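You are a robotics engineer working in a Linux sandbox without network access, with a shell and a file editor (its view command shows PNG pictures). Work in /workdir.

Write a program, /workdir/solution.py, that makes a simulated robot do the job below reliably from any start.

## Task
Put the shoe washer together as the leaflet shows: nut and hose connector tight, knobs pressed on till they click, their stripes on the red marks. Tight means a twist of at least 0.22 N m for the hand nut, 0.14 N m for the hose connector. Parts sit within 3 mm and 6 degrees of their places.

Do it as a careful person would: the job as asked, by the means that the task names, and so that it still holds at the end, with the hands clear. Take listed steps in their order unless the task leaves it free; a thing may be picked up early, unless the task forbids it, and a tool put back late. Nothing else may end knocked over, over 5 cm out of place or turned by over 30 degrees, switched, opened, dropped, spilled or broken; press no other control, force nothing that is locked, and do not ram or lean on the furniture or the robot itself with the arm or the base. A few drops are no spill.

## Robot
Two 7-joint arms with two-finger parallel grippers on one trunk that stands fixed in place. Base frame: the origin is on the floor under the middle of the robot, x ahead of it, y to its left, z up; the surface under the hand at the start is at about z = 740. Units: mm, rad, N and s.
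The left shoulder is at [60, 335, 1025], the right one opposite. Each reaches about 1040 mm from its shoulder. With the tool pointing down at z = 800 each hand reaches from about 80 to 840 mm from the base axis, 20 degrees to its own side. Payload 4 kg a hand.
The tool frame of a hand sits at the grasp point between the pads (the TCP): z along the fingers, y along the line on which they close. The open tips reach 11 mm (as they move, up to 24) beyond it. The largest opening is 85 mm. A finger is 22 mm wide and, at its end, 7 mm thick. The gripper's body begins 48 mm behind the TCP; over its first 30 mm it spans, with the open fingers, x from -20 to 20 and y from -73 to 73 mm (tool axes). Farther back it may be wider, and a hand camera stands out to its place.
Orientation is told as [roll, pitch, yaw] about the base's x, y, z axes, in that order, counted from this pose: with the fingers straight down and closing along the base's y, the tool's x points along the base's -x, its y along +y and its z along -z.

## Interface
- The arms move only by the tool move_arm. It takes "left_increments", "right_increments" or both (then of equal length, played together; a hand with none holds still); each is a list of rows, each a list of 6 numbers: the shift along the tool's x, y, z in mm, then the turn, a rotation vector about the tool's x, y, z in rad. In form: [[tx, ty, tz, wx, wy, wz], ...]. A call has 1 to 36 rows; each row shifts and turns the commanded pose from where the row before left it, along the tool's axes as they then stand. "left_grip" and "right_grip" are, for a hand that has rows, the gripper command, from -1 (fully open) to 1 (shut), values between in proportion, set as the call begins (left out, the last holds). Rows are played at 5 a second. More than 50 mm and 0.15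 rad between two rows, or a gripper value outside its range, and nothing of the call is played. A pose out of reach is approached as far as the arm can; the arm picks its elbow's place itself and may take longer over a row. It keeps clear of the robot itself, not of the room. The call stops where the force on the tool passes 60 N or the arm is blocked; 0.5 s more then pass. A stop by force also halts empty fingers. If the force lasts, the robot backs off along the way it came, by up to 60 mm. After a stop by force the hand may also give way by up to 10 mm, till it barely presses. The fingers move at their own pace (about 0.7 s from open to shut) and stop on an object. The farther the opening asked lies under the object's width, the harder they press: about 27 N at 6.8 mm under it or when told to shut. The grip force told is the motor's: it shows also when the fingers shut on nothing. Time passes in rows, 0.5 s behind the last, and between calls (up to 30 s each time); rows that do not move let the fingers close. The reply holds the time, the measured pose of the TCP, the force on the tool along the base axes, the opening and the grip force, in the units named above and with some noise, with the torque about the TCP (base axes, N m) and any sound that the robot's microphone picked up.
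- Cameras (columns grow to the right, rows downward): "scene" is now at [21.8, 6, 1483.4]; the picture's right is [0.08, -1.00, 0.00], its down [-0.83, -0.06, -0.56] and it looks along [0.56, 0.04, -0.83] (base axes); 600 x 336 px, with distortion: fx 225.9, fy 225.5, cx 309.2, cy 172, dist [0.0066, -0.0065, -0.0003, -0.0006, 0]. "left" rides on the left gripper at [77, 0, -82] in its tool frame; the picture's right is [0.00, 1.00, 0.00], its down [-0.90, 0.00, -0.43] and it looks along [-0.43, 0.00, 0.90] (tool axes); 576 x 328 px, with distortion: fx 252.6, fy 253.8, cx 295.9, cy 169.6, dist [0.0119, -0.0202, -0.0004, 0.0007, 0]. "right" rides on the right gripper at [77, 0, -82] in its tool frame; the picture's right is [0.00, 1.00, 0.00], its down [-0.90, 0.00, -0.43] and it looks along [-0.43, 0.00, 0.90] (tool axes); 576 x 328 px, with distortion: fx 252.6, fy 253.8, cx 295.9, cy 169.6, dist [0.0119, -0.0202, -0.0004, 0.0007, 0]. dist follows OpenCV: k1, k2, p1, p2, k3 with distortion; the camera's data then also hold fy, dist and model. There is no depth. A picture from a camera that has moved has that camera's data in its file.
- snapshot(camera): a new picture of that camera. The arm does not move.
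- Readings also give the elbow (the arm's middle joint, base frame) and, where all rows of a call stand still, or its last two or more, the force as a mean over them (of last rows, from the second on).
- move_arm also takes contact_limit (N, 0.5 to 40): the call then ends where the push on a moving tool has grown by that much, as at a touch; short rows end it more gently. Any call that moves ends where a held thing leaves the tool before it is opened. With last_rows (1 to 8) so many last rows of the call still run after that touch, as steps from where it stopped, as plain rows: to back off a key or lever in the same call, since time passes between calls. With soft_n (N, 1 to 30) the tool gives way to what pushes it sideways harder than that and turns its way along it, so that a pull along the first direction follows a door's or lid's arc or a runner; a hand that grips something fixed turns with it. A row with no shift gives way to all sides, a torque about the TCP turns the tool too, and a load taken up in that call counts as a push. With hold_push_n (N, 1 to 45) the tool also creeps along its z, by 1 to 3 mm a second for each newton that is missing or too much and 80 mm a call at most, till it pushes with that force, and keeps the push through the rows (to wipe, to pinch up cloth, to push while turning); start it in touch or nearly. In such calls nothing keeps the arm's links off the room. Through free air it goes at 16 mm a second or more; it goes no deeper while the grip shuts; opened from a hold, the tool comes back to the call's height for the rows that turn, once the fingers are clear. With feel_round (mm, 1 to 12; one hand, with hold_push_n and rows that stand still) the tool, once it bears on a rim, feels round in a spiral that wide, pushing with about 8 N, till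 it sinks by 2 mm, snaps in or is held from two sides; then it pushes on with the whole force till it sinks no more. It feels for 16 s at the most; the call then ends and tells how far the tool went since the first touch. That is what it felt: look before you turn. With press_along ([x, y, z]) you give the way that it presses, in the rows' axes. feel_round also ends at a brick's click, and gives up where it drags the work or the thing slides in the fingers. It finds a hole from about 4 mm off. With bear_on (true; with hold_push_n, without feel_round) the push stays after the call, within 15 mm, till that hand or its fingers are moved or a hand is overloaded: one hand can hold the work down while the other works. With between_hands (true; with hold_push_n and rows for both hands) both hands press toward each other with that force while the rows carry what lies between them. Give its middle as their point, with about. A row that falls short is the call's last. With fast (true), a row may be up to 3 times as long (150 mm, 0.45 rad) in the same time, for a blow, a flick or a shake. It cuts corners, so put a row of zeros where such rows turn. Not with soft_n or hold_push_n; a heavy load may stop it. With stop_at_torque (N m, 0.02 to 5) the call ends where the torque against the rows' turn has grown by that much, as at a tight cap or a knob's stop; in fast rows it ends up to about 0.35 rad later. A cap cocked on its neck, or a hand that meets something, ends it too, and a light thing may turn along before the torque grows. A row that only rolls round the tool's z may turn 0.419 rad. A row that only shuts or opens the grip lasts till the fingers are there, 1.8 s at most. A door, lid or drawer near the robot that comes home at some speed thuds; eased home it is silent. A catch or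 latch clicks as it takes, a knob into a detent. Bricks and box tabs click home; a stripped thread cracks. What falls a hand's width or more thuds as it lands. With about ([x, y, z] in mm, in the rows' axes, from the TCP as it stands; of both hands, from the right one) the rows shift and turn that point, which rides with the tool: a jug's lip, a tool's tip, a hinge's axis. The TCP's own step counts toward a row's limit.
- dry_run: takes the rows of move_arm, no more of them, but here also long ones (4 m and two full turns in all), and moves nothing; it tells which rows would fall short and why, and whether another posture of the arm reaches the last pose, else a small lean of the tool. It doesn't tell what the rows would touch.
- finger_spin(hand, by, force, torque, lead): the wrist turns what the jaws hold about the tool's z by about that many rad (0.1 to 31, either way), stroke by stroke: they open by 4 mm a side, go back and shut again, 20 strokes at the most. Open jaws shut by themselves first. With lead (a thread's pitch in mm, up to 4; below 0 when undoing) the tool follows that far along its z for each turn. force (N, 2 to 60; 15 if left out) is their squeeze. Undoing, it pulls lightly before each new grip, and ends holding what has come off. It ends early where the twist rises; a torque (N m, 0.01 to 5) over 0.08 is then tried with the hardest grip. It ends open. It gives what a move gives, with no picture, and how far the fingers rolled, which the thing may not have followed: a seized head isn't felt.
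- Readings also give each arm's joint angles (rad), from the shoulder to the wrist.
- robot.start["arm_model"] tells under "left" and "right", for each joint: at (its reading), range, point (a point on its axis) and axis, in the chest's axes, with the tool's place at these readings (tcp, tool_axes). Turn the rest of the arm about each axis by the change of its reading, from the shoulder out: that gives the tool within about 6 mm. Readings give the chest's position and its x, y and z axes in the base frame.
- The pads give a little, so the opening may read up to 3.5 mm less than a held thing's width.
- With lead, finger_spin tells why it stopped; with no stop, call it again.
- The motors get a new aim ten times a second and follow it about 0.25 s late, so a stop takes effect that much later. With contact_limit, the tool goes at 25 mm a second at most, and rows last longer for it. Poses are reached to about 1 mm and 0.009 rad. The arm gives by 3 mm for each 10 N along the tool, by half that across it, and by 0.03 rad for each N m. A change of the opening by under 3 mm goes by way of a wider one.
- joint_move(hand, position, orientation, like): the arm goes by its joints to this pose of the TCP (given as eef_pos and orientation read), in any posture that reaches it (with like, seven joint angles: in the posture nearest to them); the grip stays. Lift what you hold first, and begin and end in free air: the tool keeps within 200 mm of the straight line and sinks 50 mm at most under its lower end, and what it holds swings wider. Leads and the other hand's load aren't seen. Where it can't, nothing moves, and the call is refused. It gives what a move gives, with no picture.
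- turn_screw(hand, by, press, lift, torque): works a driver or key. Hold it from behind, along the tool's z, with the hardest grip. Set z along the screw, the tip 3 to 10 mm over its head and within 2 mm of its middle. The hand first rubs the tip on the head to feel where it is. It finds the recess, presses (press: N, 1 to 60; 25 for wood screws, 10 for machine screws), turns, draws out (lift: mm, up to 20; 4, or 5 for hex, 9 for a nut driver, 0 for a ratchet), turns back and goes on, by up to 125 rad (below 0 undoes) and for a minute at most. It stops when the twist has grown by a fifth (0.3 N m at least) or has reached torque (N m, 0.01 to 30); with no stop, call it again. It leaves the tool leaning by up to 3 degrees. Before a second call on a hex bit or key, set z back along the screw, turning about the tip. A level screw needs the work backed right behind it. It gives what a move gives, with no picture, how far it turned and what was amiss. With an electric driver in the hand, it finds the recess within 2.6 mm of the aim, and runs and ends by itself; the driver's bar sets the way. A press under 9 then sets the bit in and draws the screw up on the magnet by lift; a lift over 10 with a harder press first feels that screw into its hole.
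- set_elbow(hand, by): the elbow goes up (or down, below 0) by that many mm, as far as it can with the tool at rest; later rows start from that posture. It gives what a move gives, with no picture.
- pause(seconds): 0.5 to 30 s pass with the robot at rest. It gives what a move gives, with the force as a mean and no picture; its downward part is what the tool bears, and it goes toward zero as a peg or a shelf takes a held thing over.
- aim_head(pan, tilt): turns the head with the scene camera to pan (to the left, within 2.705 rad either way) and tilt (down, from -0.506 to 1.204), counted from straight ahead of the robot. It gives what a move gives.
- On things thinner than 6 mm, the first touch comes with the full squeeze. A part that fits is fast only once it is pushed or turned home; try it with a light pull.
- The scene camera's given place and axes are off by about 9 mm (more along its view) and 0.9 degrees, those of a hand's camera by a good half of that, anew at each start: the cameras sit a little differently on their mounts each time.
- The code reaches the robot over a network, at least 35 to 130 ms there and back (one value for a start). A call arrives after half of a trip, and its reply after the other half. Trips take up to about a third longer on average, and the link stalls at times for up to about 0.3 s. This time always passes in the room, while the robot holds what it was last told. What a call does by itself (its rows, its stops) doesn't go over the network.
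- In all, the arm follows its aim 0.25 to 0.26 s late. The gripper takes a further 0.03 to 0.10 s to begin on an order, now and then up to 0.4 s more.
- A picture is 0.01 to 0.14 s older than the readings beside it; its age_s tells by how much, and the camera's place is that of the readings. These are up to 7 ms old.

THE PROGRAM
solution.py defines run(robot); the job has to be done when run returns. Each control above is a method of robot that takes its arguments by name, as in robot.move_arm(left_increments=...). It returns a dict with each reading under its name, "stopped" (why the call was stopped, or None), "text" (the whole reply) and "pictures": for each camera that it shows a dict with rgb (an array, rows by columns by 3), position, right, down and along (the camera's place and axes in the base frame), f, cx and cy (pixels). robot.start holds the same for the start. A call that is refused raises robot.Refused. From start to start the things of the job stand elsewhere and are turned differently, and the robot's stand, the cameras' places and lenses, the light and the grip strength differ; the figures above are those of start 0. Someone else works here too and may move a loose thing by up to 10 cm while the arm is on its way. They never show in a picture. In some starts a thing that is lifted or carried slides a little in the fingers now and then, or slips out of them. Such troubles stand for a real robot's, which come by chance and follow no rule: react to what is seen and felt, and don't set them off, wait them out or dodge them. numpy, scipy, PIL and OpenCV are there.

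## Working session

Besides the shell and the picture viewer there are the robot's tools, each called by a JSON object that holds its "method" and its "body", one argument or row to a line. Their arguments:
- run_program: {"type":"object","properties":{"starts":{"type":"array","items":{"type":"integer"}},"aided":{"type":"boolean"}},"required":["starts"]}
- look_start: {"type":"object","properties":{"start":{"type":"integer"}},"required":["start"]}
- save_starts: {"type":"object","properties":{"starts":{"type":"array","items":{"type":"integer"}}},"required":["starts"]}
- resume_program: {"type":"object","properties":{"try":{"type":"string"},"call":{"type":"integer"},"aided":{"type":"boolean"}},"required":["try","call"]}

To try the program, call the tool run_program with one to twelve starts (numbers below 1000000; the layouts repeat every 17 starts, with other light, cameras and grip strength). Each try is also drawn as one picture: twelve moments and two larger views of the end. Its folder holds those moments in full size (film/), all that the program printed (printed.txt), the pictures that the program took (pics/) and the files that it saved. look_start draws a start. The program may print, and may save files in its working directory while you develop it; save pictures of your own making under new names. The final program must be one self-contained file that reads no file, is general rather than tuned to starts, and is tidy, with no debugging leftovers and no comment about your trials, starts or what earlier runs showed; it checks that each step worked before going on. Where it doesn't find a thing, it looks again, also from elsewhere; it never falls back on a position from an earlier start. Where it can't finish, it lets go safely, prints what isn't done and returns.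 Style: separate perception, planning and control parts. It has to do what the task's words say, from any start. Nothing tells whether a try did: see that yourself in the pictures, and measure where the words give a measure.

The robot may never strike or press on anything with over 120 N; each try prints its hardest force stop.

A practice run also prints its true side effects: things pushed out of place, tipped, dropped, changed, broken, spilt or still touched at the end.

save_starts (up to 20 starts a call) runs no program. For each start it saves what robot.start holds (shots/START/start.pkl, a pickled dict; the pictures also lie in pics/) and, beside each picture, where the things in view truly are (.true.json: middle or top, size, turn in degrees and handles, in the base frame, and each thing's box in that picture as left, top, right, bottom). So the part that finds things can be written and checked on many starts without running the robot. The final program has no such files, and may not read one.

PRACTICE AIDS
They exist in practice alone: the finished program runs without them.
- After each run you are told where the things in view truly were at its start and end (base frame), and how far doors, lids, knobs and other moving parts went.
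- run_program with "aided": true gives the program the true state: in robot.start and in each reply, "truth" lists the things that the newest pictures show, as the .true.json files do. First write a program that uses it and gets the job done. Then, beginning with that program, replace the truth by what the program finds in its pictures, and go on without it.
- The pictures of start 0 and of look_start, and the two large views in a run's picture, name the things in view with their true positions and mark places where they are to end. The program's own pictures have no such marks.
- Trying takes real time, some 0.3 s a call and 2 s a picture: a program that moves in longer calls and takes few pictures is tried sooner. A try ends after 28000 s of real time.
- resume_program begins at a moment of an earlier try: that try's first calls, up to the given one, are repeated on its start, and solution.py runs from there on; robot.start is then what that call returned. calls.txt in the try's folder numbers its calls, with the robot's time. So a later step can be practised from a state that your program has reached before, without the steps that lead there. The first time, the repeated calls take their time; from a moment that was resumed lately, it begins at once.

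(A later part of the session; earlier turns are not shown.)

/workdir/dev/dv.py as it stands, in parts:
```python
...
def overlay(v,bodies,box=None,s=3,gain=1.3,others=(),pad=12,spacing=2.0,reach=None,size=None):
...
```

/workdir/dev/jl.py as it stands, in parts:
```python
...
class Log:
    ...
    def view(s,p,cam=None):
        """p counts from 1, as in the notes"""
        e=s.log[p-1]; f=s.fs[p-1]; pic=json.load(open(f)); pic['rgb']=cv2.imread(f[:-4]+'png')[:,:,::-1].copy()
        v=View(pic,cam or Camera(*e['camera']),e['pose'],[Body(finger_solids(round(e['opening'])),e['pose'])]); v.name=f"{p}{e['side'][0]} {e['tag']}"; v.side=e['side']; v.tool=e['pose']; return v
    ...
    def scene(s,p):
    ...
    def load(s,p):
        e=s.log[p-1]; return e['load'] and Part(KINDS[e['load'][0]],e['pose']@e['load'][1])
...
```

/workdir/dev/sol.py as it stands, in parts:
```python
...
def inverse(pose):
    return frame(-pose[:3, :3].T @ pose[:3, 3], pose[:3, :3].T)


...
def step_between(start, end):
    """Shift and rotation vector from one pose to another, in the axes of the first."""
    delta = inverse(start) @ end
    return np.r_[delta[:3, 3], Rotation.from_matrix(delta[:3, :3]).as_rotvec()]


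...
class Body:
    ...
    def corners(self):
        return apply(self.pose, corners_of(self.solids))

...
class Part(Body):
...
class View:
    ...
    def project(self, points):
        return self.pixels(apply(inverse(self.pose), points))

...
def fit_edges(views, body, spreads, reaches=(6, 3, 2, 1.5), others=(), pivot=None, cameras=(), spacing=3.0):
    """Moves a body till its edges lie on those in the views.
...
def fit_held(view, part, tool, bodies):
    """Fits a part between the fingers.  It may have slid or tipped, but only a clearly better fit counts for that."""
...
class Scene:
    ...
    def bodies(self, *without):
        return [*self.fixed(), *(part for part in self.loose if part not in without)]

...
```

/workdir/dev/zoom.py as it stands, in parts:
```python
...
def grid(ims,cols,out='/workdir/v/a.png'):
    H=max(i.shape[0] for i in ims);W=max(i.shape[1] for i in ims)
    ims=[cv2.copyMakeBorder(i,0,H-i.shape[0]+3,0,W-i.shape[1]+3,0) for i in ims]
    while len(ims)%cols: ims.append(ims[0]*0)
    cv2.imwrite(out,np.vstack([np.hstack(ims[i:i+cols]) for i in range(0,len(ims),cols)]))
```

View /workdir/v/a.png

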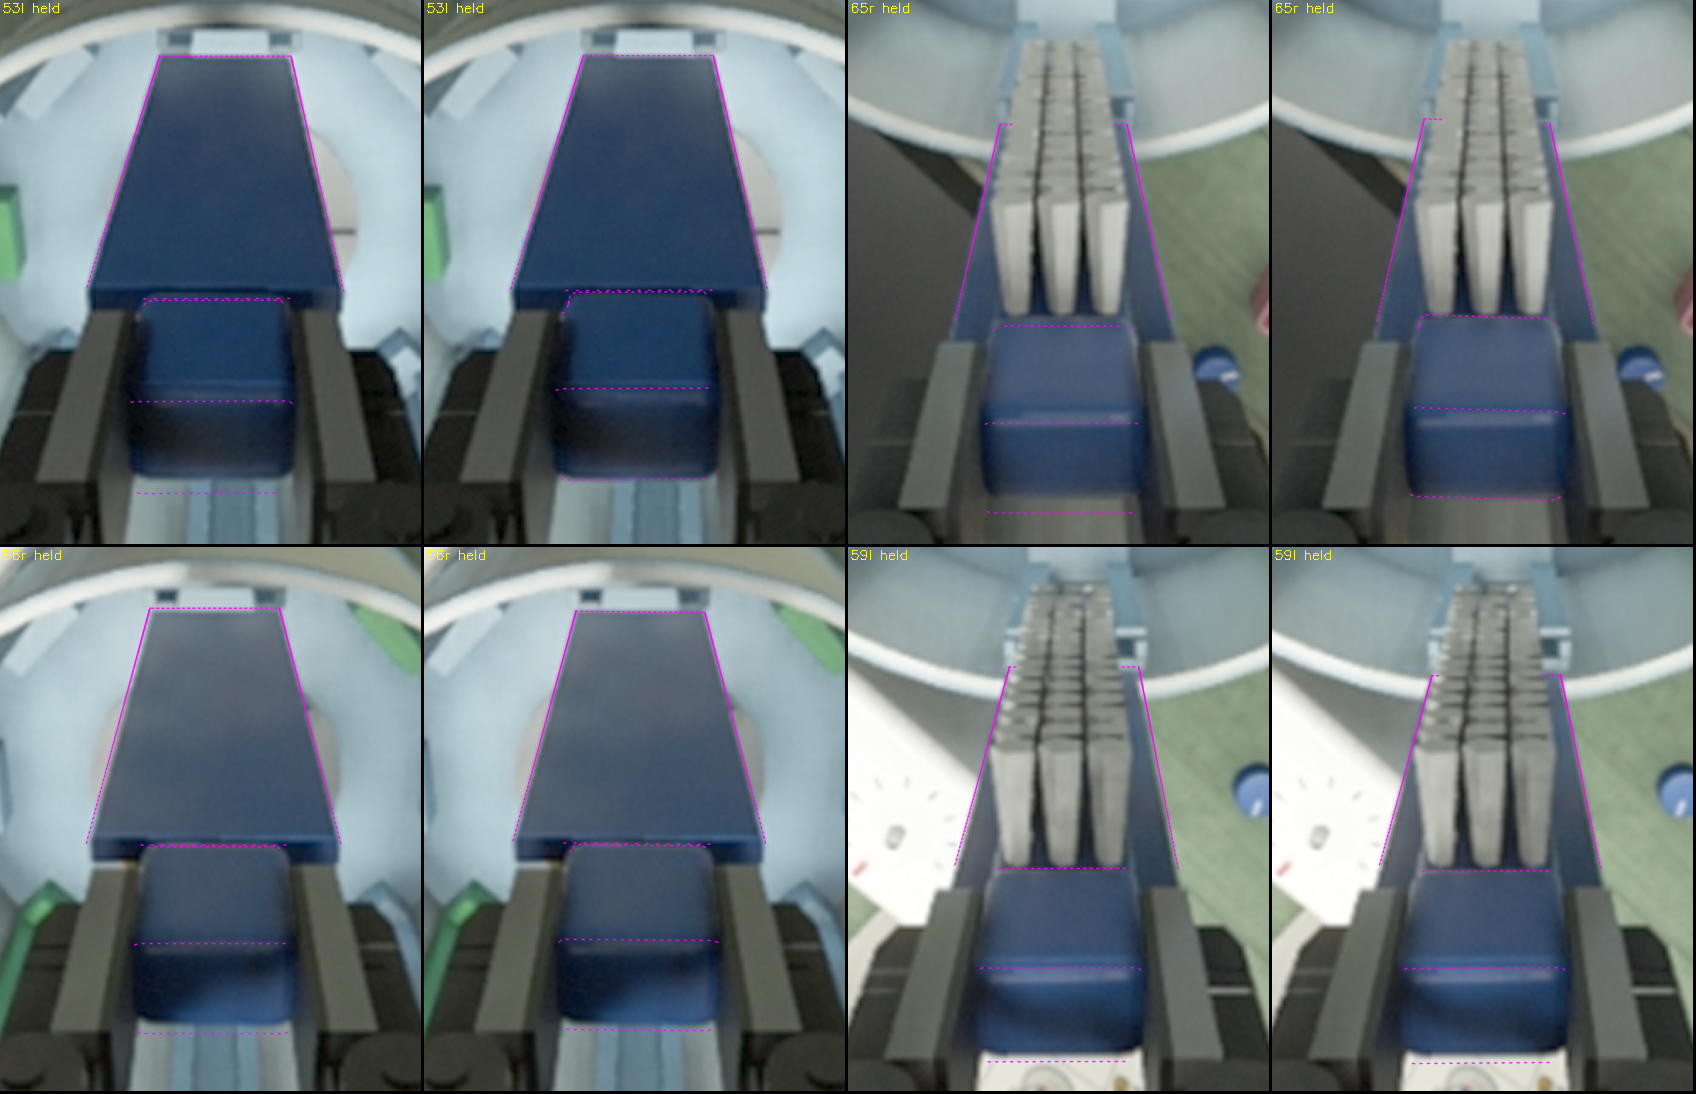

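```bash
cd /workdir; F() { grep -v -E "washer  share|dry run|HEARD" runs/014_start$1/printed.txt | sed -E 's/ r[0-9]+ c[0-9]+//; s/doubt=\[[^]]*\]//'; }; F 13 | awk '/plan wall brush/{f=1} /^t15[3-9]/{f=0;exit} f' | cut -c1-175 | grep -v -E "^t[0-9]+ p[0-9]+ (grip|lower|laid|no way)" | head -60; F 13 | grep -E "^t(29[0-9]|3[0-4][0-9]) " | cut -c1-200; F 6 | grep -E "^t(2[0-4][0-9]) " | cut -c1-200
```

```text
t628 p47 plan wall brush @[643.0, 308.9, 916.8] yaw 21.3 lean 180 side=left cost=0.30 slant=0.00 opening=45.00 seat=[-129.05 0.00 84.00] way=rail
t628 p48 confirm wall brush @[649.6, 311.6, 740.0] yaw 111.1 lean 0 share=0.82 overlap=0.87 views=1.00 moved=[0.19 0.97 0.00 -0.00 -0.00 -0.20]
t644 p49 held wall brush  share=0.84 slip=[-0.00 0.08 2.11 0.14 0.90 -1.78]  slant=0.26 drop=0.00 w=22.90
t667 p50 seated wall brush  share=0.89 overlap=0.84 views=0.93 error=[-0.04 -0.28 -0.07 -0.52]
t673 p50 plan wall brush @[457.5, 179.1, 917.1] yaw 112.8 lean 180 side=left cost=0.42 slant=0.18 opening=38.00 seat=[-91.25 91.25 84.00] way=rail
t673 p51 confirm wall brush @[465.6, 182.5, 740.0] yaw 114.1 lean 0 share=0.69 overlap=0.83 views=1.00 moved=[-0.29 -0.14 -0.00 0.00 -0.00 1.25]
t690 p52 held wall brush  share=0.82 slip=[0.00 -0.34 0.13 0.05 -0.13 0.75]  slant=0.26 drop=0.00 w=16.20
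t713 p53 seated wall brush  share=0.84 overlap=0.82 views=0.85 error=[-0.31 -0.22 -0.07 -1.67]
t724 p53 plan wall brush @[260.7, -380.4, 918.7] yaw 1.3 lean 166 side=right cost=0.83 slant=14.00 opening=45.00 seat=[91.25 -91.25 84.00] way=rail
t724 p54 confirm wall brush @[264.6, -381.2, 740.0] yaw 88.2 lean 0 share=0.86 overlap=0.81 views=1.00 moved=[-0.85 0.32 -0.00 0.00 0.00 -3.05]
t744 p55 held wall brush  share=0.87 slip=[0.14 -0.05 0.58 0.28 -0.81 0.15]  slant=14.33 drop=0.00 w=22.70
t797 p56 seated wall brush  share=0.87 overlap=0.81 views=0.88 error=[-0.59 0.54 0.47 -0.07]
t804 p56 plan wall brush @[734.3, -244.1, 918.7] yaw -4.4 lean 166 side=right cost=0.83 slant=14.00 opening=45.00 seat=[-91.25 -91.25 84.00] way=rail
t804 p57 confirm wall brush @[746.6, -244.5, 740.0] yaw 87.0 lean 0 share=0.93 overlap=0.85 views=1.00 moved=[0.58 -0.26 0.00 0.00 -0.00 1.38]
t819 p58 held wall brush  share=0.90 slip=[-3.43 0.12 4.64 0.48 1.03 -0.89]  slant=13.98 drop=0.00 w=23.40
t865 p59 seated wall brush  share=0.72 overlap=0.85 views=0.89 error=[0.21 1.13 0.85 -0.03]
t872 p59 plan wall brush @[327.9, 508.0, 919.0] yaw -18.2 lean 166 side=left cost=0.97 slant=14.00 opening=38.00 seat=[91.25 91.25 84.00] way=rail
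t872 p60 confirm wall brush @[330.2, 498.6, 740.0] yaw -18.5 lean 0 share=0.83 overlap=0.86 views=1.00 moved=[1.16 -0.14 -0.00 0.00 0.00 -0.30]
t888 p61 held wall brush  share=0.80 slip=[-0.14 -0.26 0.59 -0.07 -0.14 0.89]  slant=14.10 drop=0.00 w=16.50
t912 p61 STOP @[564.1, 57.8, 1171.2] yaw -44.7 lean 166 text=time: 911.5 left_eef_pos: [564.1, 57.8, 1171.2] left_orientation: [0.004, 0.246, 2.362] left_ft_force: [-0.1, 0.0,
Trying again: a pose was out of reach.
t912 p61 SEARCH  missing=[wall brush] place=[564.10 57.80 1171.20]
t912 p61 SEARCH  missing=[wall brush] place=[564.10 57.80 1171.20]
t934 p63 SEARCH  missing=[wall brush] place=[564.10 57.80 1171.20]
t960 p71 SEARCH  missing=[wall brush] place=[564.10 57.80 1171.20]
t997 p78 found wall brush @[513.4, -20.6, 760.0] yaw 171.3 lean 25 m=[0.82 0.31 0.43]
t1027 p80 reassess wall brush @[563.2, 47.6, 824.7] yaw -46.0 lean 0 share=0.72 overlap=0.88 moved=[106.37 2.52]
t1027 p80 found wall brush @[564.5, 39.6, 827.5] yaw -31.7 lean 0 m=[0.83 0.56 0.54]
t1052 p82 reassess wall brush @[563.9, 47.9, 823.5] yaw -43.4 lean 0 share=0.82 overlap=0.86 moved=[9.31 0.20]
t1052 p82 SEARCH  missing=[wall brush] place=[564.47 39.56 912.53]
t1079 p85 found wall brush @[574.8, 72.6, 819.9] yaw -179.4 lean 0 m=[0.79 1.58 0.64]
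t1091 p87 reassess wall brush @[579.8, -79.7, 755.6] yaw -31.9 lean 29 share=0.50 overlap=0.90 moved=[165.40 2.53]
t1091 p87 SEARCH  missing=[wall brush] place=[574.75 72.55 904.90]
t1105 p90 SEARCH  missing=[wall brush] place=[574.75 72.55 904.90]
t1129 p92 found wall brush @[482.5, 82.1, 825.6] yaw 128.8 lean 36 m=[0.92 0.59 0.76]
t1138 p94 reassess wall brush @[624.8, -71.9, 789.2] yaw -145.1 lean 88 share=0.39 overlap=0.77 moved=[212.87 2.10]
t1138 p94 SEARCH  missing=[wall brush] place=[532.06 75.58 894.36]
t1154 p97 SEARCH  missing=[wall brush] place=[532.06 75.58 894.36]
t1179 p99 SEARCH  missing=[wall brush] place=[532.06 75.58 894.36]
t1206 p107 found wall brush @[653.1, -81.0, 953.4] yaw 33.6 lean 82 m=[0.73 0.70 0.40]
t1223 p107 plan wall brush @[420.2, -517.7, 919.1] yaw -90.2 lean 153 side=right cost=1.48 slant=26.93 opening=45.00 seat=[129.05 0.00 84.00] way=rail
t1223 p108 confirm wall brush @[420.5, -516.9, 740.0] yaw -179.5 lean 0 share=0.76 overlap=0.86 views=1.00 moved=[-0.22 0.15 0.00 -0.00 -0.00 0.76]
t1239 p109 held wall brush  share=1.00 slip=[-0.11 0.10 0.22 0.19 -0.08 -0.48]  slant=27.50 drop=0.00 w=22.60
t1260 p110 seated wall brush  share=0.92 overlap=0.75 views=0.74 error=[-0.11 0.55 -0.26 -2.34]
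t1265 p112 reassess wall brush @[577.9, 26.1, 814.8] yaw 45.2 lean 89 share=0.51 overlap=0.85 moved=[190.62 2.93]
t1265 p112 found wall brush @[572.6, 46.7, 867.5] yaw -83.6 lean 9 m=[0.72 0.87 0.54]
t1286 p114 reassess wall brush @[561.4, 48.5, 824.8] yaw -45.8 lean 0 share=0.75 overlap=0.83 moved=[44.19 0.67]
t1286 p114 SEARCH  missing=[wall brush] place=[563.31 56.58 951.43]
t1286 p114 SEARCH  missing=[wall brush] place=[563.31 56.58 951.43]
t1319 p116 SEARCH  missing=[wall brush] place=[563.31 56.58 951.43]
t1347 p124 SEARCH  missing=[wall brush] place=[563.31 56.58 951.43]
t1386 p131 found wall brush @[655.2, 74.5, 895.0] yaw 112.2 lean 39 m=[0.92 0.78 0.39]
t1405 p131 plan wall brush @[549.4, 42.7, 1035.3] yaw -157.7 lean 175 side=left cost=1.14 slant=4.57 opening=45.00 seat=[91.25 91.25 84.00] way=rail
t1405 p132 confirm wall brush @[654.8, 74.3, 895.5] yaw 113.0 lean 37 share=0.43 overlap=0.66 views=0.95 moved=[-0.16 0.01 0.63 1.42 0.36 1.27]
t1418 p134 reassess wall brush @[583.7, 26.8, 750.0] yaw -160.4 lean 0 share=0.36 overlap=0.81 moved=[168.55 1.62]
t1418 p134 SEARCH  missing=[wall brush] place=[604.22 59.12 961.29]
t1432 p137 found wall brush @[616.7, 21.5, 830.4] yaw 132.0 lean 22 m=[0.80 0.60 0.49]
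Trying again: the wall brush wasn't where it had been.
t1446 p139 reassess wall brush @[610.9, 30.3, 829.1] yaw 127.4 lean 18 share=0.54 overlap=0.73 moved=[10.61 0.11]
t1452 p139 plan wall brush @[566.2, 57.9, 1000.5] yaw -51.7 lean 175 side=left cost=1.16 slant=4.63 opening=38.00 seat=[44.36 257.15 0.00] way=rest
t293 p32 plan orange brush ring @[597.5, -280.8, 780.7] yaw -82.9 lean 180 side=right cost=0.21 slant=0.00 opening=62.00 seat=[0.00 0.00 140.00] way=slide
t293 p33 confirm orange brush ring @[597.9, -281.0, 740.0] yaw 62.7 lean 0 share=0.92 overlap=0.92 views=1.00 moved=[-0.03 -0.51 0.00 -0.00 0.00 -4.42]
t303 p33 grip  blocked=False opening=0.00 width=40 F=[-0.15 -0.06 0.06] M=[0.03 0.00 0.00] off=[-0.20 -0.28 -0.60 0.11 0.00 0.11]
t321 p35 reassess orange brush ring @[596.3, -299.9, 755.8] yaw 93.8 lean 84 share=0.25 overlap=0.20 moved=[24.65 1.56]
t321 p35 found orange brush ring @[628.2, -357.4, 740.0] yaw 65.4 lean 0 m=[0.78 1.57 0.98]
t332 p35 plan orange brush ring @[628.2, -357.4, 780.7] yaw -84.6 lean 180 side=right cost=0.21 slant=0.00 opening=62.00 seat=[0.00 0.00 140.00] way=slide
t332 p36 confirm orange brush ring @[628.3, -357.7, 740.0] yaw 64.9 lean 0 share=0.94 overlap=0.90 views=1.00 moved=[-0.23 -0.21 0.00 -0.00 0.00 -0.45]
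t339 p36 grip  blocked=False opening=40.00 width=40 F=[0.04 -0.05 0.03] M=[0.02 -0.03 0.02] off=[-0.07 0.75 -0.20 0.00 0.11 -0.05]
t349 p37 held orange brush ring  share=0.86 slip=[-0.00 0.30 0.32 -0.06 0.52 -0.14]  slant=0.53 drop=8.50 w=40.00
t207 p26 plan black brush ring @[405.0, -228.5, 780.7] yaw -44.0 lean 180 side=right cost=1.29 slant=0.00 opening=62.00 seat=[0.00 0.00 94.00] way=slide
t207 p27 confirm black brush ring @[405.5, -228.3, 740.0] yaw -75.7 lean 0 share=0.97 overlap=0.92 views=1.00 moved=[-0.04 0.48 0.00 0.00 -0.00 -1.64]
t215 p27 grip  blocked=False opening=0.00 width=40 F=[-0.14 0.12 0.11] M=[0.01 -0.04 0.01] off=[0.97 0.65 -0.30 -0.17 0.34 -0.13]
t233 p29 reassess black brush ring @[422.4, -253.0, 740.0] yaw 53.2 lean 0 share=0.34 overlap=0.67 moved=[29.88 2.25]
t233 p29 found black brush ring @[428.9, -263.6, 740.0] yaw 101.3 lean 0 m=[0.86 1.87 0.96]
t241 p29 plan black brush ring @[428.9, -263.6, 780.7] yaw -3.7 lean 180 side=right cost=1.14 slant=0.00 opening=62.00 seat=[0.00 0.00 94.00] way=slide
t241 p30 confirm black brush ring @[429.1, -263.9, 740.0] yaw 102.0 lean 0 share=1.00 overlap=0.93 views=1.00 moved=[-0.35 -0.20 0.00 0.00 -0.00 0.72]
t248 p30 grip  blocked=False opening=41.50 width=40 F=[-0.07 0.04 -0.12] M=[0.00 0.03 0.01] off=[0.50 0.50 -0.40 0.06 -0.23 0.05]
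```

```bash
cd /workdir; F() { grep -v -E "washer  share|dry run|HEARD" runs/014_start$1/printed.txt | sed -E 's/ r[0-9]+ c[0-9]+//; s/doubt=\[[^]]*\]//'; }; F 15 | awk '/^t11[3-9]/{f=1} f' | cut -c1-165 | grep -v "no way" | sed -n '/plan hose/,$p' | head -48; echo; F 16 | sed -n '/plan knob/,/plan soap/p' | cut -c1-165 | head -48
```

```text
t1205 p79 plan hose connector @[467.5, -185.1, 768.8] yaw -65.9 lean 153 side=right cost=1.53 slant=27.00 opening=50.50 seat=[190.00 -100.00 235.00] way=screw
t1205 p80 confirm hose connector @[470.6, -193.0, 740.0] yaw -28.7 lean 0 share=1.00 overlap=0.92 views=1.00 moved=[0.07 -0.48 0.00 -0.00 -0.00 7.15]
t1211 p80 grip  blocked=False opening=28.80 width=28.50 F=[0.03 -0.24 0.05] M=[-0.01 0.00 -0.01] off=[-0.33 -0.18 0.19 0.02 -0.07 -0.03]
t1224 p81 held hose connector  share=0.96 slip=[0.10 0.08 -0.32 -0.22 -0.43 0.13]  slant=26.93 drop=0.00 w=28.80
t1226 p81 lower  to=0 at=9.98 touched=True F=[-1.30 -0.70 -1.00] M=[0.00 0.03 -0.01] off=[-0.03 0.41 9.98 0.15 -0.02 0.13]
t1227 p81 thread  low=-0.90 high=0.90 height=11.93
t1229 p81 stroke  resisted=False angle=-0.90 height=11.50 z=12.61 F=[0.80 -0.40 -0.50] M=[0.00 0.04 0.00] w=28.80
Trying again: the hose connector didn't draw tight.
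t1254 p83 reassess hose connector @[701.4, 52.6, 980.5] yaw 31.0 lean 0 share=0.95 overlap=0.61 moved=[1.13 0.78]
t1258 p83 plan hose connector @[695.5, 58.3, 1009.3] yaw -44.0 lean 153 side=left cost=1.95 slant=27.00 opening=50.50 seat=[190.00 -100.00 235.00] way=screw
t1258 p84 confirm hose connector @[701.5, 52.6, 980.2] yaw 25.9 lean 0 share=1.00 overlap=0.65 views=1.00 moved=[0.12 -0.16 -0.33 0.00 -0.00 -5.14]
t1265 p84 grip  blocked=False opening=28.30 width=28.50 F=[-0.89 -0.37 0.37] M=[-0.03 0.01 0.01] off=[0.73 0.20 -0.28 -0.09 -0.01 0.17]
t1267 p84 thread  low=-0.70 high=0.60 height=5.31
t1269 p84 stroke  resisted=False angle=-0.70 height=4.97 z=5.22 F=[-1.80 -1.10 0.40] M=[-0.01 0.11 -0.04] w=27.80
t1276 p84 stroke  resisted=False angle=-0.70 height=4.37 z=5.27 F=[-1.00 -4.00 1.50] M=[-0.08 0.17 0.00] w=28.50
t1283 p84 stroke  resisted=False angle=-0.70 height=3.77 z=4.27 F=[1.30 -5.20 1.40] M=[-0.09 0.28 0.03] w=28.90
t1290 p84 stroke  resisted=False angle=-0.70 height=3.17 z=4.07 F=[-1.00 -2.70 0.60] M=[-0.06 0.19 -0.02] w=28.00
t1297 p84 stroke  resisted=False angle=-0.70 height=2.57 z=3.34 F=[-2.10 -1.80 2.00] M=[-0.07 0.16 -0.02] w=28.80
t1304 p84 stroke  resisted=False angle=-0.70 height=1.97 z=1.94 F=[-1.00 -2.50 1.80] M=[-0.06 0.24 0.01] w=28.20
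t1311 p84 stroke  resisted=False angle=-0.70 height=1.37 z=1.36 F=[-2.50 -1.80 1.50] M=[-0.03 0.02 -0.07] w=28.10
t1318 p84 stroke  resisted=False angle=-0.70 height=0.77 z=0.98 F=[-1.40 -3.20 1.60] M=[-0.09 0.23 0.01] w=29.00
t1326 p84 stroke  resisted=False angle=-0.70 height=0.17 z=-0.52 F=[0.30 -5.50 1.60] M=[-0.14 0.15 -0.01] w=29.00
t1334 p84 stroke  resisted=False angle=-0.70 height=0 z=0.18 F=[-0.80 -5.10 0.30] M=[0.00 0.28 0.01] w=28.00
t1341 p84 stroke  resisted=False angle=-0.70 height=0 z=-0.10 F=[-0.20 -5.40 0.60] M=[-0.10 0.23 0.03] w=28.40
t1348 p84 stroke  resisted=False angle=-0.70 height=0 z=0.08 F=[-2.10 -5.40 0.00] M=[-0.07 0.20 -0.02] w=28.00
t1355 p84 stroke  resisted=False angle=-0.70 height=0 z=1.10 F=[-1.10 -8.70 2.00] M=[-0.15 0.18 -0.02] w=28.80
t1362 p84 stroke  resisted=False angle=-0.70 height=0 z=1.16 F=[-3.80 -6.80 0.50] M=[-0.13 0.17 -0.05] w=28.00
t1370 p84 stroke  resisted=False angle=-0.70 height=0 z=1.26 F=[-4.10 -7.80 0.00] M=[-0.20 0.15 0.00] w=28.10
t1377 p84 stroke  resisted=False angle=-0.70 height=0 z=1.67 F=[-4.30 -6.30 -0.60] M=[-0.16 0.16 -0.03] w=27.70
t1384 p84 stroke  resisted=False angle=-0.70 height=0 z=2.97 F=[-5.80 -9.00 -0.30] M=[-0.21 0.13 -0.04] w=28.10
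t1392 p84 stroke  resisted=False angle=-0.70 height=0 z=2.56 F=[-7.40 -7.40 0.50] M=[-0.14 0.20 -0.04] w=28.00
t1400 p84 stroke  resisted=False angle=-0.70 height=0 z=2.98 F=[-5.90 -9.10 0.40] M=[-0.22 0.14 -0.05] w=28.10
t1407 p84 stroke  resisted=False angle=-0.70 height=0 z=3.63 F=[-7.40 -8.20 0.20] M=[-0.21 0.16 0.00] w=27.70
t1414 p84 stroke  resisted=True angle=0.09 height=0 z=3.74 F=[-2.10 0.40 0.90] M=[-0.03 0.05 -0.04] w=28.10
t1417 p84 tighten  angle=-0.03 height=0 twists=[0.42 0.49 0.36 0.42] F=[-2.30 -2.11 4.53]
t1420 p85 seated hose connector  share=1.00 overlap=0.67 views=1.00 error=[-1.14 -0.08 -1.29 -1.13]
t1433 p88 seated hand nut  share=0.73 overlap=0.51 views=3.00 error=[0.37 -0.49 -1.27 2.29]
t1433 p88 seated wall brush  share=0.79 overlap=0.88 views=2.28 error=[-1.32 0.24 0.40 -3.23]
t1433 p88 seated wall brush  share=0.82 overlap=0.85 views=1.54 error=[0.05 -0.52 0.67 -3.08]
t1433 p88 seated wall brush  share=0.66 overlap=0.85 views=2.84 error=[0.69 0.90 0.44 0.38]
t1433 p88 seated wall brush  share=0.81 overlap=0.81 views=2.52 error=[-0.41 -0.51 0.24 -1.72]
t1433 p88 seated wall brush  share=0.81 overlap=0.82 views=2.67 error=[-0.94 -0.91 0.23 -1.48]
t1433 p88 seated wall brush  share=0.75 overlap=0.86 views=2.75 error=[1.07 -1.08 0.78 1.73]
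t1433 p88 seated lint filter  share=0.74 overlap=0.89 views=2.34 error=[0.39 0.01 0.16 1.34]
t1433 p88 seated lint filter  share=0.61 overlap=0.83 views=2.87 error=[2.31 -0.82 0.61 5.96]
t1433 p88 seated knob  share=0.95 overlap=0.86 views=3.00 error=[-0.52 -0.38 -0.14 0.47]
t1433 p88 seated knob  share=0.24 overlap=0.00 views=3.00 error=[-0.02 1.09 1.74 -140.47]
t1433 p88 seated soap cup  share=0.99 overlap=0.61 views=3.00 error=[-0.54 1.07 -0.28 -0.28]

t1378 p111 plan knob @[634.3, 354.6, 769.0] yaw 107.8 lean 153 side=left cost=1.40 slant=27.00 opening=54.00 seat=[190.00 100.00 235.00] way=click
t1378 p112 confirm knob @[631.4, 361.6, 740.0] yaw 147.6 lean 0 share=0.89 overlap=0.86 views=1.00 moved=[0.08 0.75 -0.00 -0.00 -0.00 -5.15]
t1387 p112 grip  blocked=False opening=34.10 width=32 F=[0.17 -0.04 0.04] M=[0.04 0.02 0.02] off=[-0.76 -0.11 0.67 -0.12 0.27 -0.09]
t1401 p113 held knob  share=0.81 slip=[-2.47 -0.05 4.49 0.76 -0.21 -1.16]  slant=27.39 drop=0.00 w=34.10
t1404 p113 lower  to=-3 at=-2.66 touched=False F=[0.15 0.43 -0.41] M=[0.05 0.02 0.05] off=[-0.65 0.06 -2.66 -0.02 -0.00 -0.12]
t1406 p113 lower  to=-6 at=-3.95 touched=False F=[-0.39 0.30 2.47] M=[0.00 -0.02 0.00] off=[-0.43 0.20 -3.95 -0.13 -0.08 -0.20]
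t1407 p113 lower  to=-6 at=-3.95 touched=False F=[0.08 -0.14 2.51] M=[0.00 -0.02 -0.01] off=[-0.43 0.20 -3.95 -0.13 -0.08 -0.20]
t1408 p113 lower  to=-6 at=-3.95 touched=False F=[0.02 0.26 2.76] M=[0.00 -0.02 0.01] off=[-0.42 0.10 -3.95 -0.13 -0.08 -0.20]
t1417 p113 lower  to=-3 at=4.41 touched=False F=[-1.28 0.79 7.55] M=[-0.05 0.03 -0.01] off=[2.61 1.19 4.41 -0.24 -0.47 0.37]
t1419 p113 lower  to=-6 at=3.55 touched=False F=[-0.20 0.21 10.09] M=[-0.08 -0.04 0.00] off=[3.76 0.93 3.55 -0.39 -0.71 0.37]
t1420 p113 lower  to=-6 at=0.52 touched=False F=[0.45 -0.90 9.30] M=[-0.08 -0.16 -0.04] off=[2.46 0.35 0.52 -0.27 -0.52 0.25]
t1421 p113 lower  to=-6 at=0.54 touched=False F=[-1.40 -0.31 6.92] M=[-0.06 -0.10 0.00] off=[2.72 0.32 0.54 -0.33 -0.62 0.25]
t1428 p113 lower  to=-3 at=0.73 touched=False F=[2.71 -0.14 3.34] M=[-0.04 -0.13 0.00] off=[1.50 0.01 0.73 -0.22 -0.62 -0.09]
t1429 p113 lower  to=-6 at=0.44 touched=False F=[1.98 -0.16 5.42] M=[-0.02 -0.15 0.03] off=[1.43 -0.01 0.44 -0.25 -0.67 -0.09]
t1431 p113 lower  to=-6 at=0.24 touched=False F=[2.05 0.40 5.18] M=[-0.07 -0.18 0.01] off=[1.23 -0.02 0.24 -0.25 -0.67 -0.09]
t1432 p113 lower  to=-6 at=0.14 touched=False F=[2.37 0.41 5.17] M=[-0.03 -0.17 0.01] off=[1.33 -0.12 0.14 -0.25 -0.67 -0.09]
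t1436 p114 seated knob  share=0.95 overlap=0.91 views=1.00 error=[0.90 -0.04 2.62 8.25]
t1447 p115 seated knob  share=0.98 overlap=0.91 views=1.00 error=[1.06 -0.57 2.39 2.13]
t1464 p115 plan knob @[619.7, -281.4, 769.0] yaw -125.2 lean 153 side=right cost=2.61 slant=27.00 opening=54.00 seat=[190.00 36.00 235.00] way=click
t1464 p116 confirm knob @[614.6, -288.5, 740.0] yaw -170.1 lean 0 share=0.73 overlap=0.88 views=1.00 moved=[0.53 0.47 0.00 0.00 -0.00 0.09]
t1472 p116 grip  blocked=False opening=32.10 width=32 F=[-0.03 -0.03 -0.27] M=[0.00 0.00 0.00] off=[0.35 0.04 1.23 -0.11 -0.13 -0.02]
t1487 p117 held knob  share=0.90 slip=[-2.94 0.07 3.65 0.40 1.92 -1.23]  slant=26.99 drop=0.00 w=32.10
Trying again: the knob didn't go in.
t1493 p118 held knob  share=0.79 slip=[0.08 0.02 -0.21 0.07 -0.26 -0.22]  slant=24.92 drop=0.00 w=32.10
t1498 p118 lower  to=-10 at=-3.46 touched=True F=[0.80 -0.60 0.00] M=[-0.01 0.03 -0.03] off=[1.25 0.43 -3.46 0.19 0.17 -0.13]
t1505 p118 plan knob @[846.6, -279.5, 768.5] yaw -30.0 lean 143 side=right cost=1.81 slant=37.00 opening=54.00 seat=[190.00 36.00 235.00] way=click
t1505 p119 confirm knob @[858.8, -285.0, 740.0] yaw -49.4 lean 0 share=0.79 overlap=0.88 views=1.00 moved=[2.28 2.10 -0.04 0.00 0.00 -4.36]
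t1512 p119 grip  blocked=False opening=33.10 width=32 F=[-0.05 0.00 0.78] M=[-0.05 0.00 -0.01] off=[1.65 -1.02 -0.53 -0.16 0.07 -0.16]
t1520 p120 held knob  share=0.94 slip=[-0.31 0.56 0.45 1.29 3.46 -2.81]  slant=37.01 drop=0.00 w=33.10
t1521 p121 held knob  share=0.95 slip=[0.05 0.16 -0.04 0.40 0.53 -0.68]  slant=33.41 drop=0.00 w=33.10
t1528 p121 lower  to=-3 at=1.06 touched=False F=[1.43 0.92 4.52] M=[-0.32 -0.18 -0.05] off=[1.15 -0.37 1.06 -0.25 -0.59 -0.30]
t1532 p122 seated knob  share=0.96 overlap=0.93 views=1.00 error=[0.85 0.14 1.56 0.64]
t1541 p122 plan soap cup @[643.1, -166.5, 782.1] yaw 58.1 lean 143 side=right cost=1.66 slant=37.00 opening=58.00 seat=[190.00 -33.00 235.00] way=set
```

```bash
cd /workdir/dev; export OMP_NUM_THREADS=1 OPENBLAS_NUM_THREADS=1; cat > q3.py <<'E'
from jl import *
ims=[]
for st,p in ((16,113),(16,117),(6,77),(16,120)):
    L=Log(14,st); v=L.view(p); held=L.load(p); sc=L.scene(p)
    fit=fit_held(v,held,v.tool,sc.bodies())
    px=v.project(held.corners()); c=(px.min(0)+px.max(0))/2; box=(int(c[0]-55),int(c[1]-50),int(c[0]+55),int(c[1]+50))
    ims+=[overlay(v,[held],box,3.8,1.3),overlay(v,[Part(held.kind,fit.pose)],box,3.8,1.3)]
    print(st,p,fit.share,step_between(held.pose,fit.pose), fit_edges([v],held,np.full(6,1e-4),(1.5,)).share)
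grid(ims,4)
E
python3 q3.py
```

```text
16 113 0.8108108108108109 [-0.05  0.39 -5.15  0.    0.    0.02] 0.6216216216216216
16 117 0.896551724137931 [-0.03 -0.03 -4.33  0.02 -0.03  0.02] 0.4418604651162791
6 77 0.8207547169811321 [-1.33 -1.63  0.94 -0.06  0.04 -0.02] 0.40707964601769914
16 120 0.935064935064935 [ 1.79  0.12  0.08  0.   -0.06  0.05] 0.29333333333333333
```

View /workdir/v/a.png

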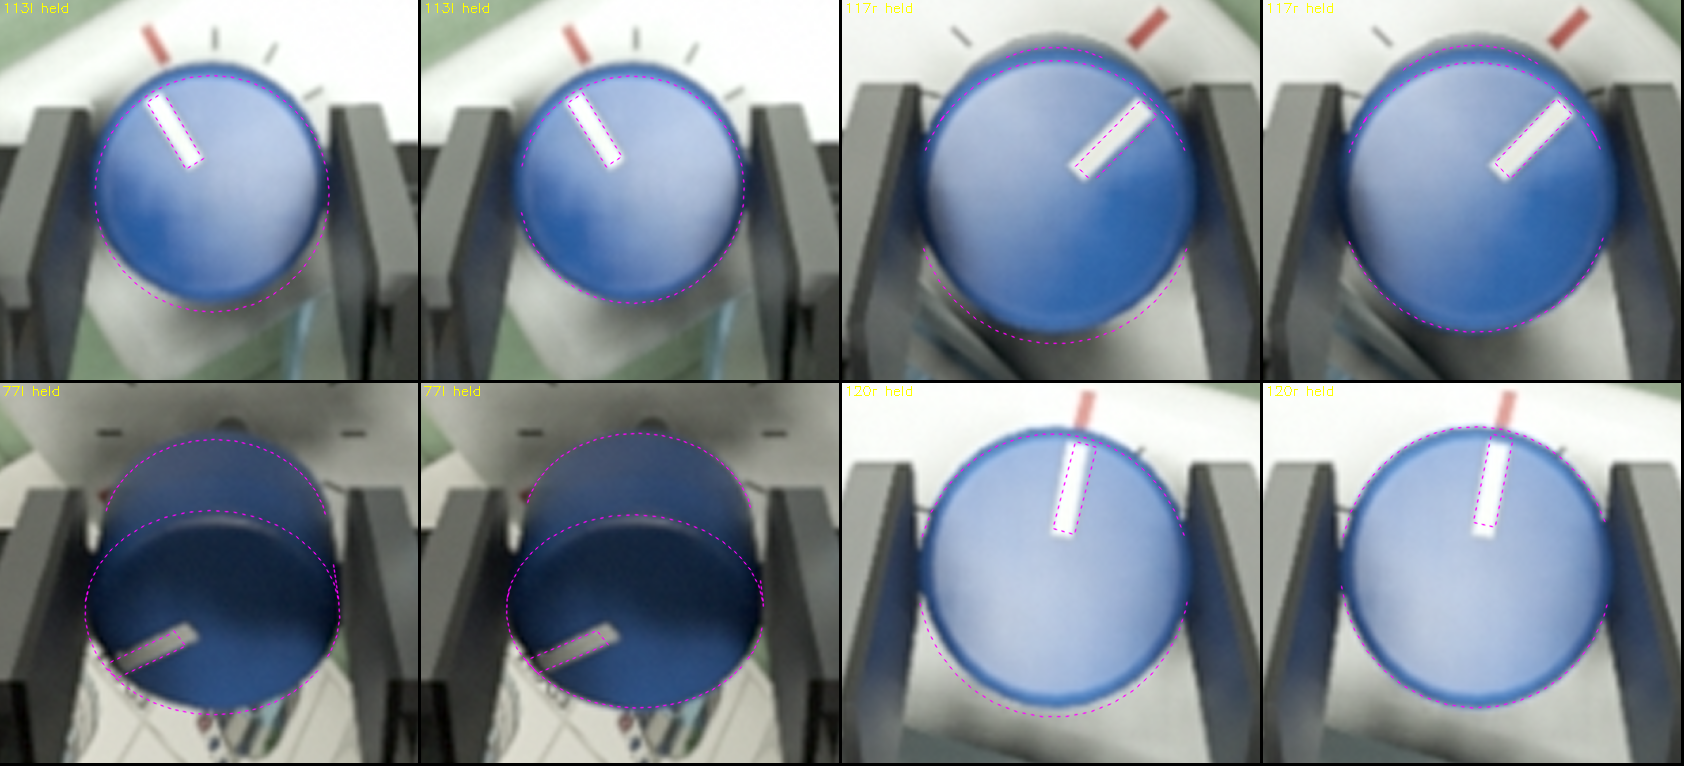

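```bash
cd /workdir/dev; export OMP_NUM_THREADS=1 OPENBLAS_NUM_THREADS=1; cat > q4.py <<'E'
from jl import *
import collections
D=collections.defaultdict(list)
for run,st in ((14,6),(14,9),(14,13),(14,15),(14,16),(13,0),(12,0)):
    L=Log(run,st); prev=None
    for p,e in enumerate(L.log,1):
        if e['tag']=='held' and prev!='held':
            k,q=e['load']; y=inverse(q)[:3,1]; a=np.degrees(np.arctan2(y[1],y[0]))
            D[k].append((round(a)%90,round(e['opening'],1)))
        prev=e['tag']
for k,v in D.items():
    if 'wall' not in k and 'lint' not in k: print(k,sorted(v))
E
python3 q4.py; cd ..; grep -h -E " held (wash|black|orange|yellow|spacer|hand|soap|hose)" runs/014_*/printed.txt | sed -E 's/^t[0-9]+ r[0-9]+ c[0-9]+ p[0-9]+ held //; s/doubt=\[[^]]*\]//; s/drop.*//' | sort | cut -c1-100
```

```text
black brush ring  share=0.44 slip=[-0.00 0.18 0.10 -0.05 0.11 -0.18]  slant=0.57 
black brush ring  share=0.60 slip=[0.00 0.16 0.16 -0.04 -0.07 0.82]  slant=0.16 
black brush ring  share=0.60 slip=[0.02 -0.14 0.97 0.06 0.31 -0.09]  slant=0.52 
black brush ring  share=0.62 slip=[0.00 -0.06 0.33 0.04 0.27 0.30]  slant=0.16 
black brush ring  share=0.77 slip=[0.01 0.38 0.62 -0.05 0.14 -0.93]  slant=0.16 
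hand nut  share=0.75 slip=[-1.22 -0.01 2.98 -0.26 -3.05 -0.25]  slant=0.53 
hand nut  share=0.81 slip=[-0.00 -0.15 0.19 -0.10 1.01 -0.42]  slant=0.32 
hand nut  share=0.90 slip=[-0.81 0.36 2.70 -0.09 -1.73 0.81]  slant=0.29 
hand nut  share=0.91 slip=[0.00 0.08 0.64 -0.02 0.93 -0.11]  slant=0.11 
hand nut  share=0.92 slip=[-0.00 0.10 0.60 0.12 0.51 -0.09]  slant=0.37 
hose connector  share=0.80 slip=[0.08 0.09 0.33 -0.07 -0.20 -0.27]  slant=13.70 
hose connector  share=0.89 slip=[0.01 0.15 0.56 0.01 0.16 0.20]  slant=0.31 
hose connector  share=0.93 slip=[-0.01 0.09 -0.06 -0.27 -0.72 0.13]  slant=13.98 
hose connector  share=0.94 slip=[0.12 -0.03 -0.33 -0.02 -0.22 -0.15]  slant=27.10 
hose connector  share=0.96 slip=[0.10 0.08 -0.32 -0.22 -0.43 0.13]  slant=26.93 
orange brush ring  share=0.85 slip=[-0.01 0.11 0.09 -0.02 0.45 -0.06]  slant=0.24 
orange brush ring  share=0.86 slip=[-0.00 0.30 0.32 -0.06 0.52 -0.14]  slant=0.53 
orange brush ring  share=0.88 slip=[-0.14 -0.06 0.49 -0.06 0.10 0.30]  slant=13.99 
orange brush ring  share=0.89 slip=[-0.01 0.16 0.63 -0.00 0.59 -0.20]  slant=0.29 
orange brush ring  share=0.92 slip=[-0.15 -0.01 0.68 0.06 0.40 -0.13]  slant=14.09 
soap cup  share=0.65 slip=[-1.04 0.06 1.64 -0.27 -0.12 -0.15]  slant=37.07 
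soap cup  share=0.85 slip=[-0.78 0.28 3.04 0.23 -3.09 0.26]  slant=0.31 
soap cup  share=0.86 slip=[-0.70 0.10 1.96 -0.06 -1.20 0.15]  slant=27.10 
soap cup  share=0.87 slip=[-0.00 -0.05 0.00 0.04 0.12 -0.13]  slant=25.73 
soap cup  share=0.90 slip=[-1.25 0.43 1.44 -0.34 -1.65 -0.37]  slant=14.22 
spacer  share=0.76 slip=[0.00 -0.11 0.43 0.07 0.24 0.25]  slant=0.16 
spacer  share=0.78 slip=[0.00 0.07 0.30 0.02 0.15 0.25]  slant=0.29 
spacer  share=0.79 slip=[0.02 0.16 0.70 0.06 0.09 0.00]  slant=0.26 
spacer  share=0.83 slip=[-0.05 -0.17 0.18 0.09 -0.21 -0.26]  slant=14.04 
spacer  share=0.83 slip=[0.02 0.09 0.65 -0.05 0.27 0.01]  slant=0.26 
spacer  share=0.85 slip=[0.01 -0.40 0.16 0.06 0.22 0.06]  slant=0.24 
spacer  share=0.86 slip=[-0.01 0.23 0.09 0.10 -0.17 -0.01]  slant=0.26 
spacer  share=0.91 slip=[0.01 0.16 0.63 -0.06 -0.03 0.06]  slant=0.21 
spacer  share=0.91 slip=[0.02 -0.03 0.82 0.05 0.37 -0.11]  slant=0.17 
wash disc  share=0.87 slip=[-0.09 0.10 0.27 -0.16 0.45 -0.52]  slant=26.99 
wash disc  share=0.94 slip=[0.09 -0.04 -0.07 0.21 0.35 -0.12]  slant=27.22 
wash disc  share=0.95 slip=[-0.05 0.02 0.23 -0.28 0.33 0.28]  slant=27.39 
wash disc  share=0.96 slip=[0.79 0.03 1.11 -0.02 -0.09 -0.15]  slant=26.82 
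wash disc  share=0.97 slip=[-0.09 -0.43 0.23 -0.32 -0.06 0.38]  slant=26.93 
yellow brush ring  share=0.82 slip=[0.08 0.14 0.31 -0.06 0.35 0.15]  slant=14.21 
yellow brush ring  share=0.84 slip=[0.00 -0.39 0.81 -0.03 0.31 0.90]  slant=0.40 
yellow brush ring  share=0.88 slip=[-1.28 0.01 2.42 0.03 0.35 -0.68]  slant=0.11 
yellow brush ring  share=0.90 slip=[-0.02 -0.09 1.37 0.18 1.74 -1.25]  slant=0.26 
yellow brush ring  share=0.92 slip=[0.01 0.04 0.79 -0.02 0.13 -0.56]  slant=0.00 Traceback (most recent call last):
  File "/workdir/dev/q4.py", line 5, in <module>
    L=Log(run,st); prev=None
  File "/workdir/dev/jl.py", line 5, in __init__
    s.d=rdir(run,start); s.log=pickle.load(open(s.d+'/log.pkl','rb'))
                                           ~~~~^^^^^^^^^^^^^^^^^^^^^
FileNotFoundError: [Errno 2] No such file or directory: '/workdir/runs/012_start0/log.pkl'
```

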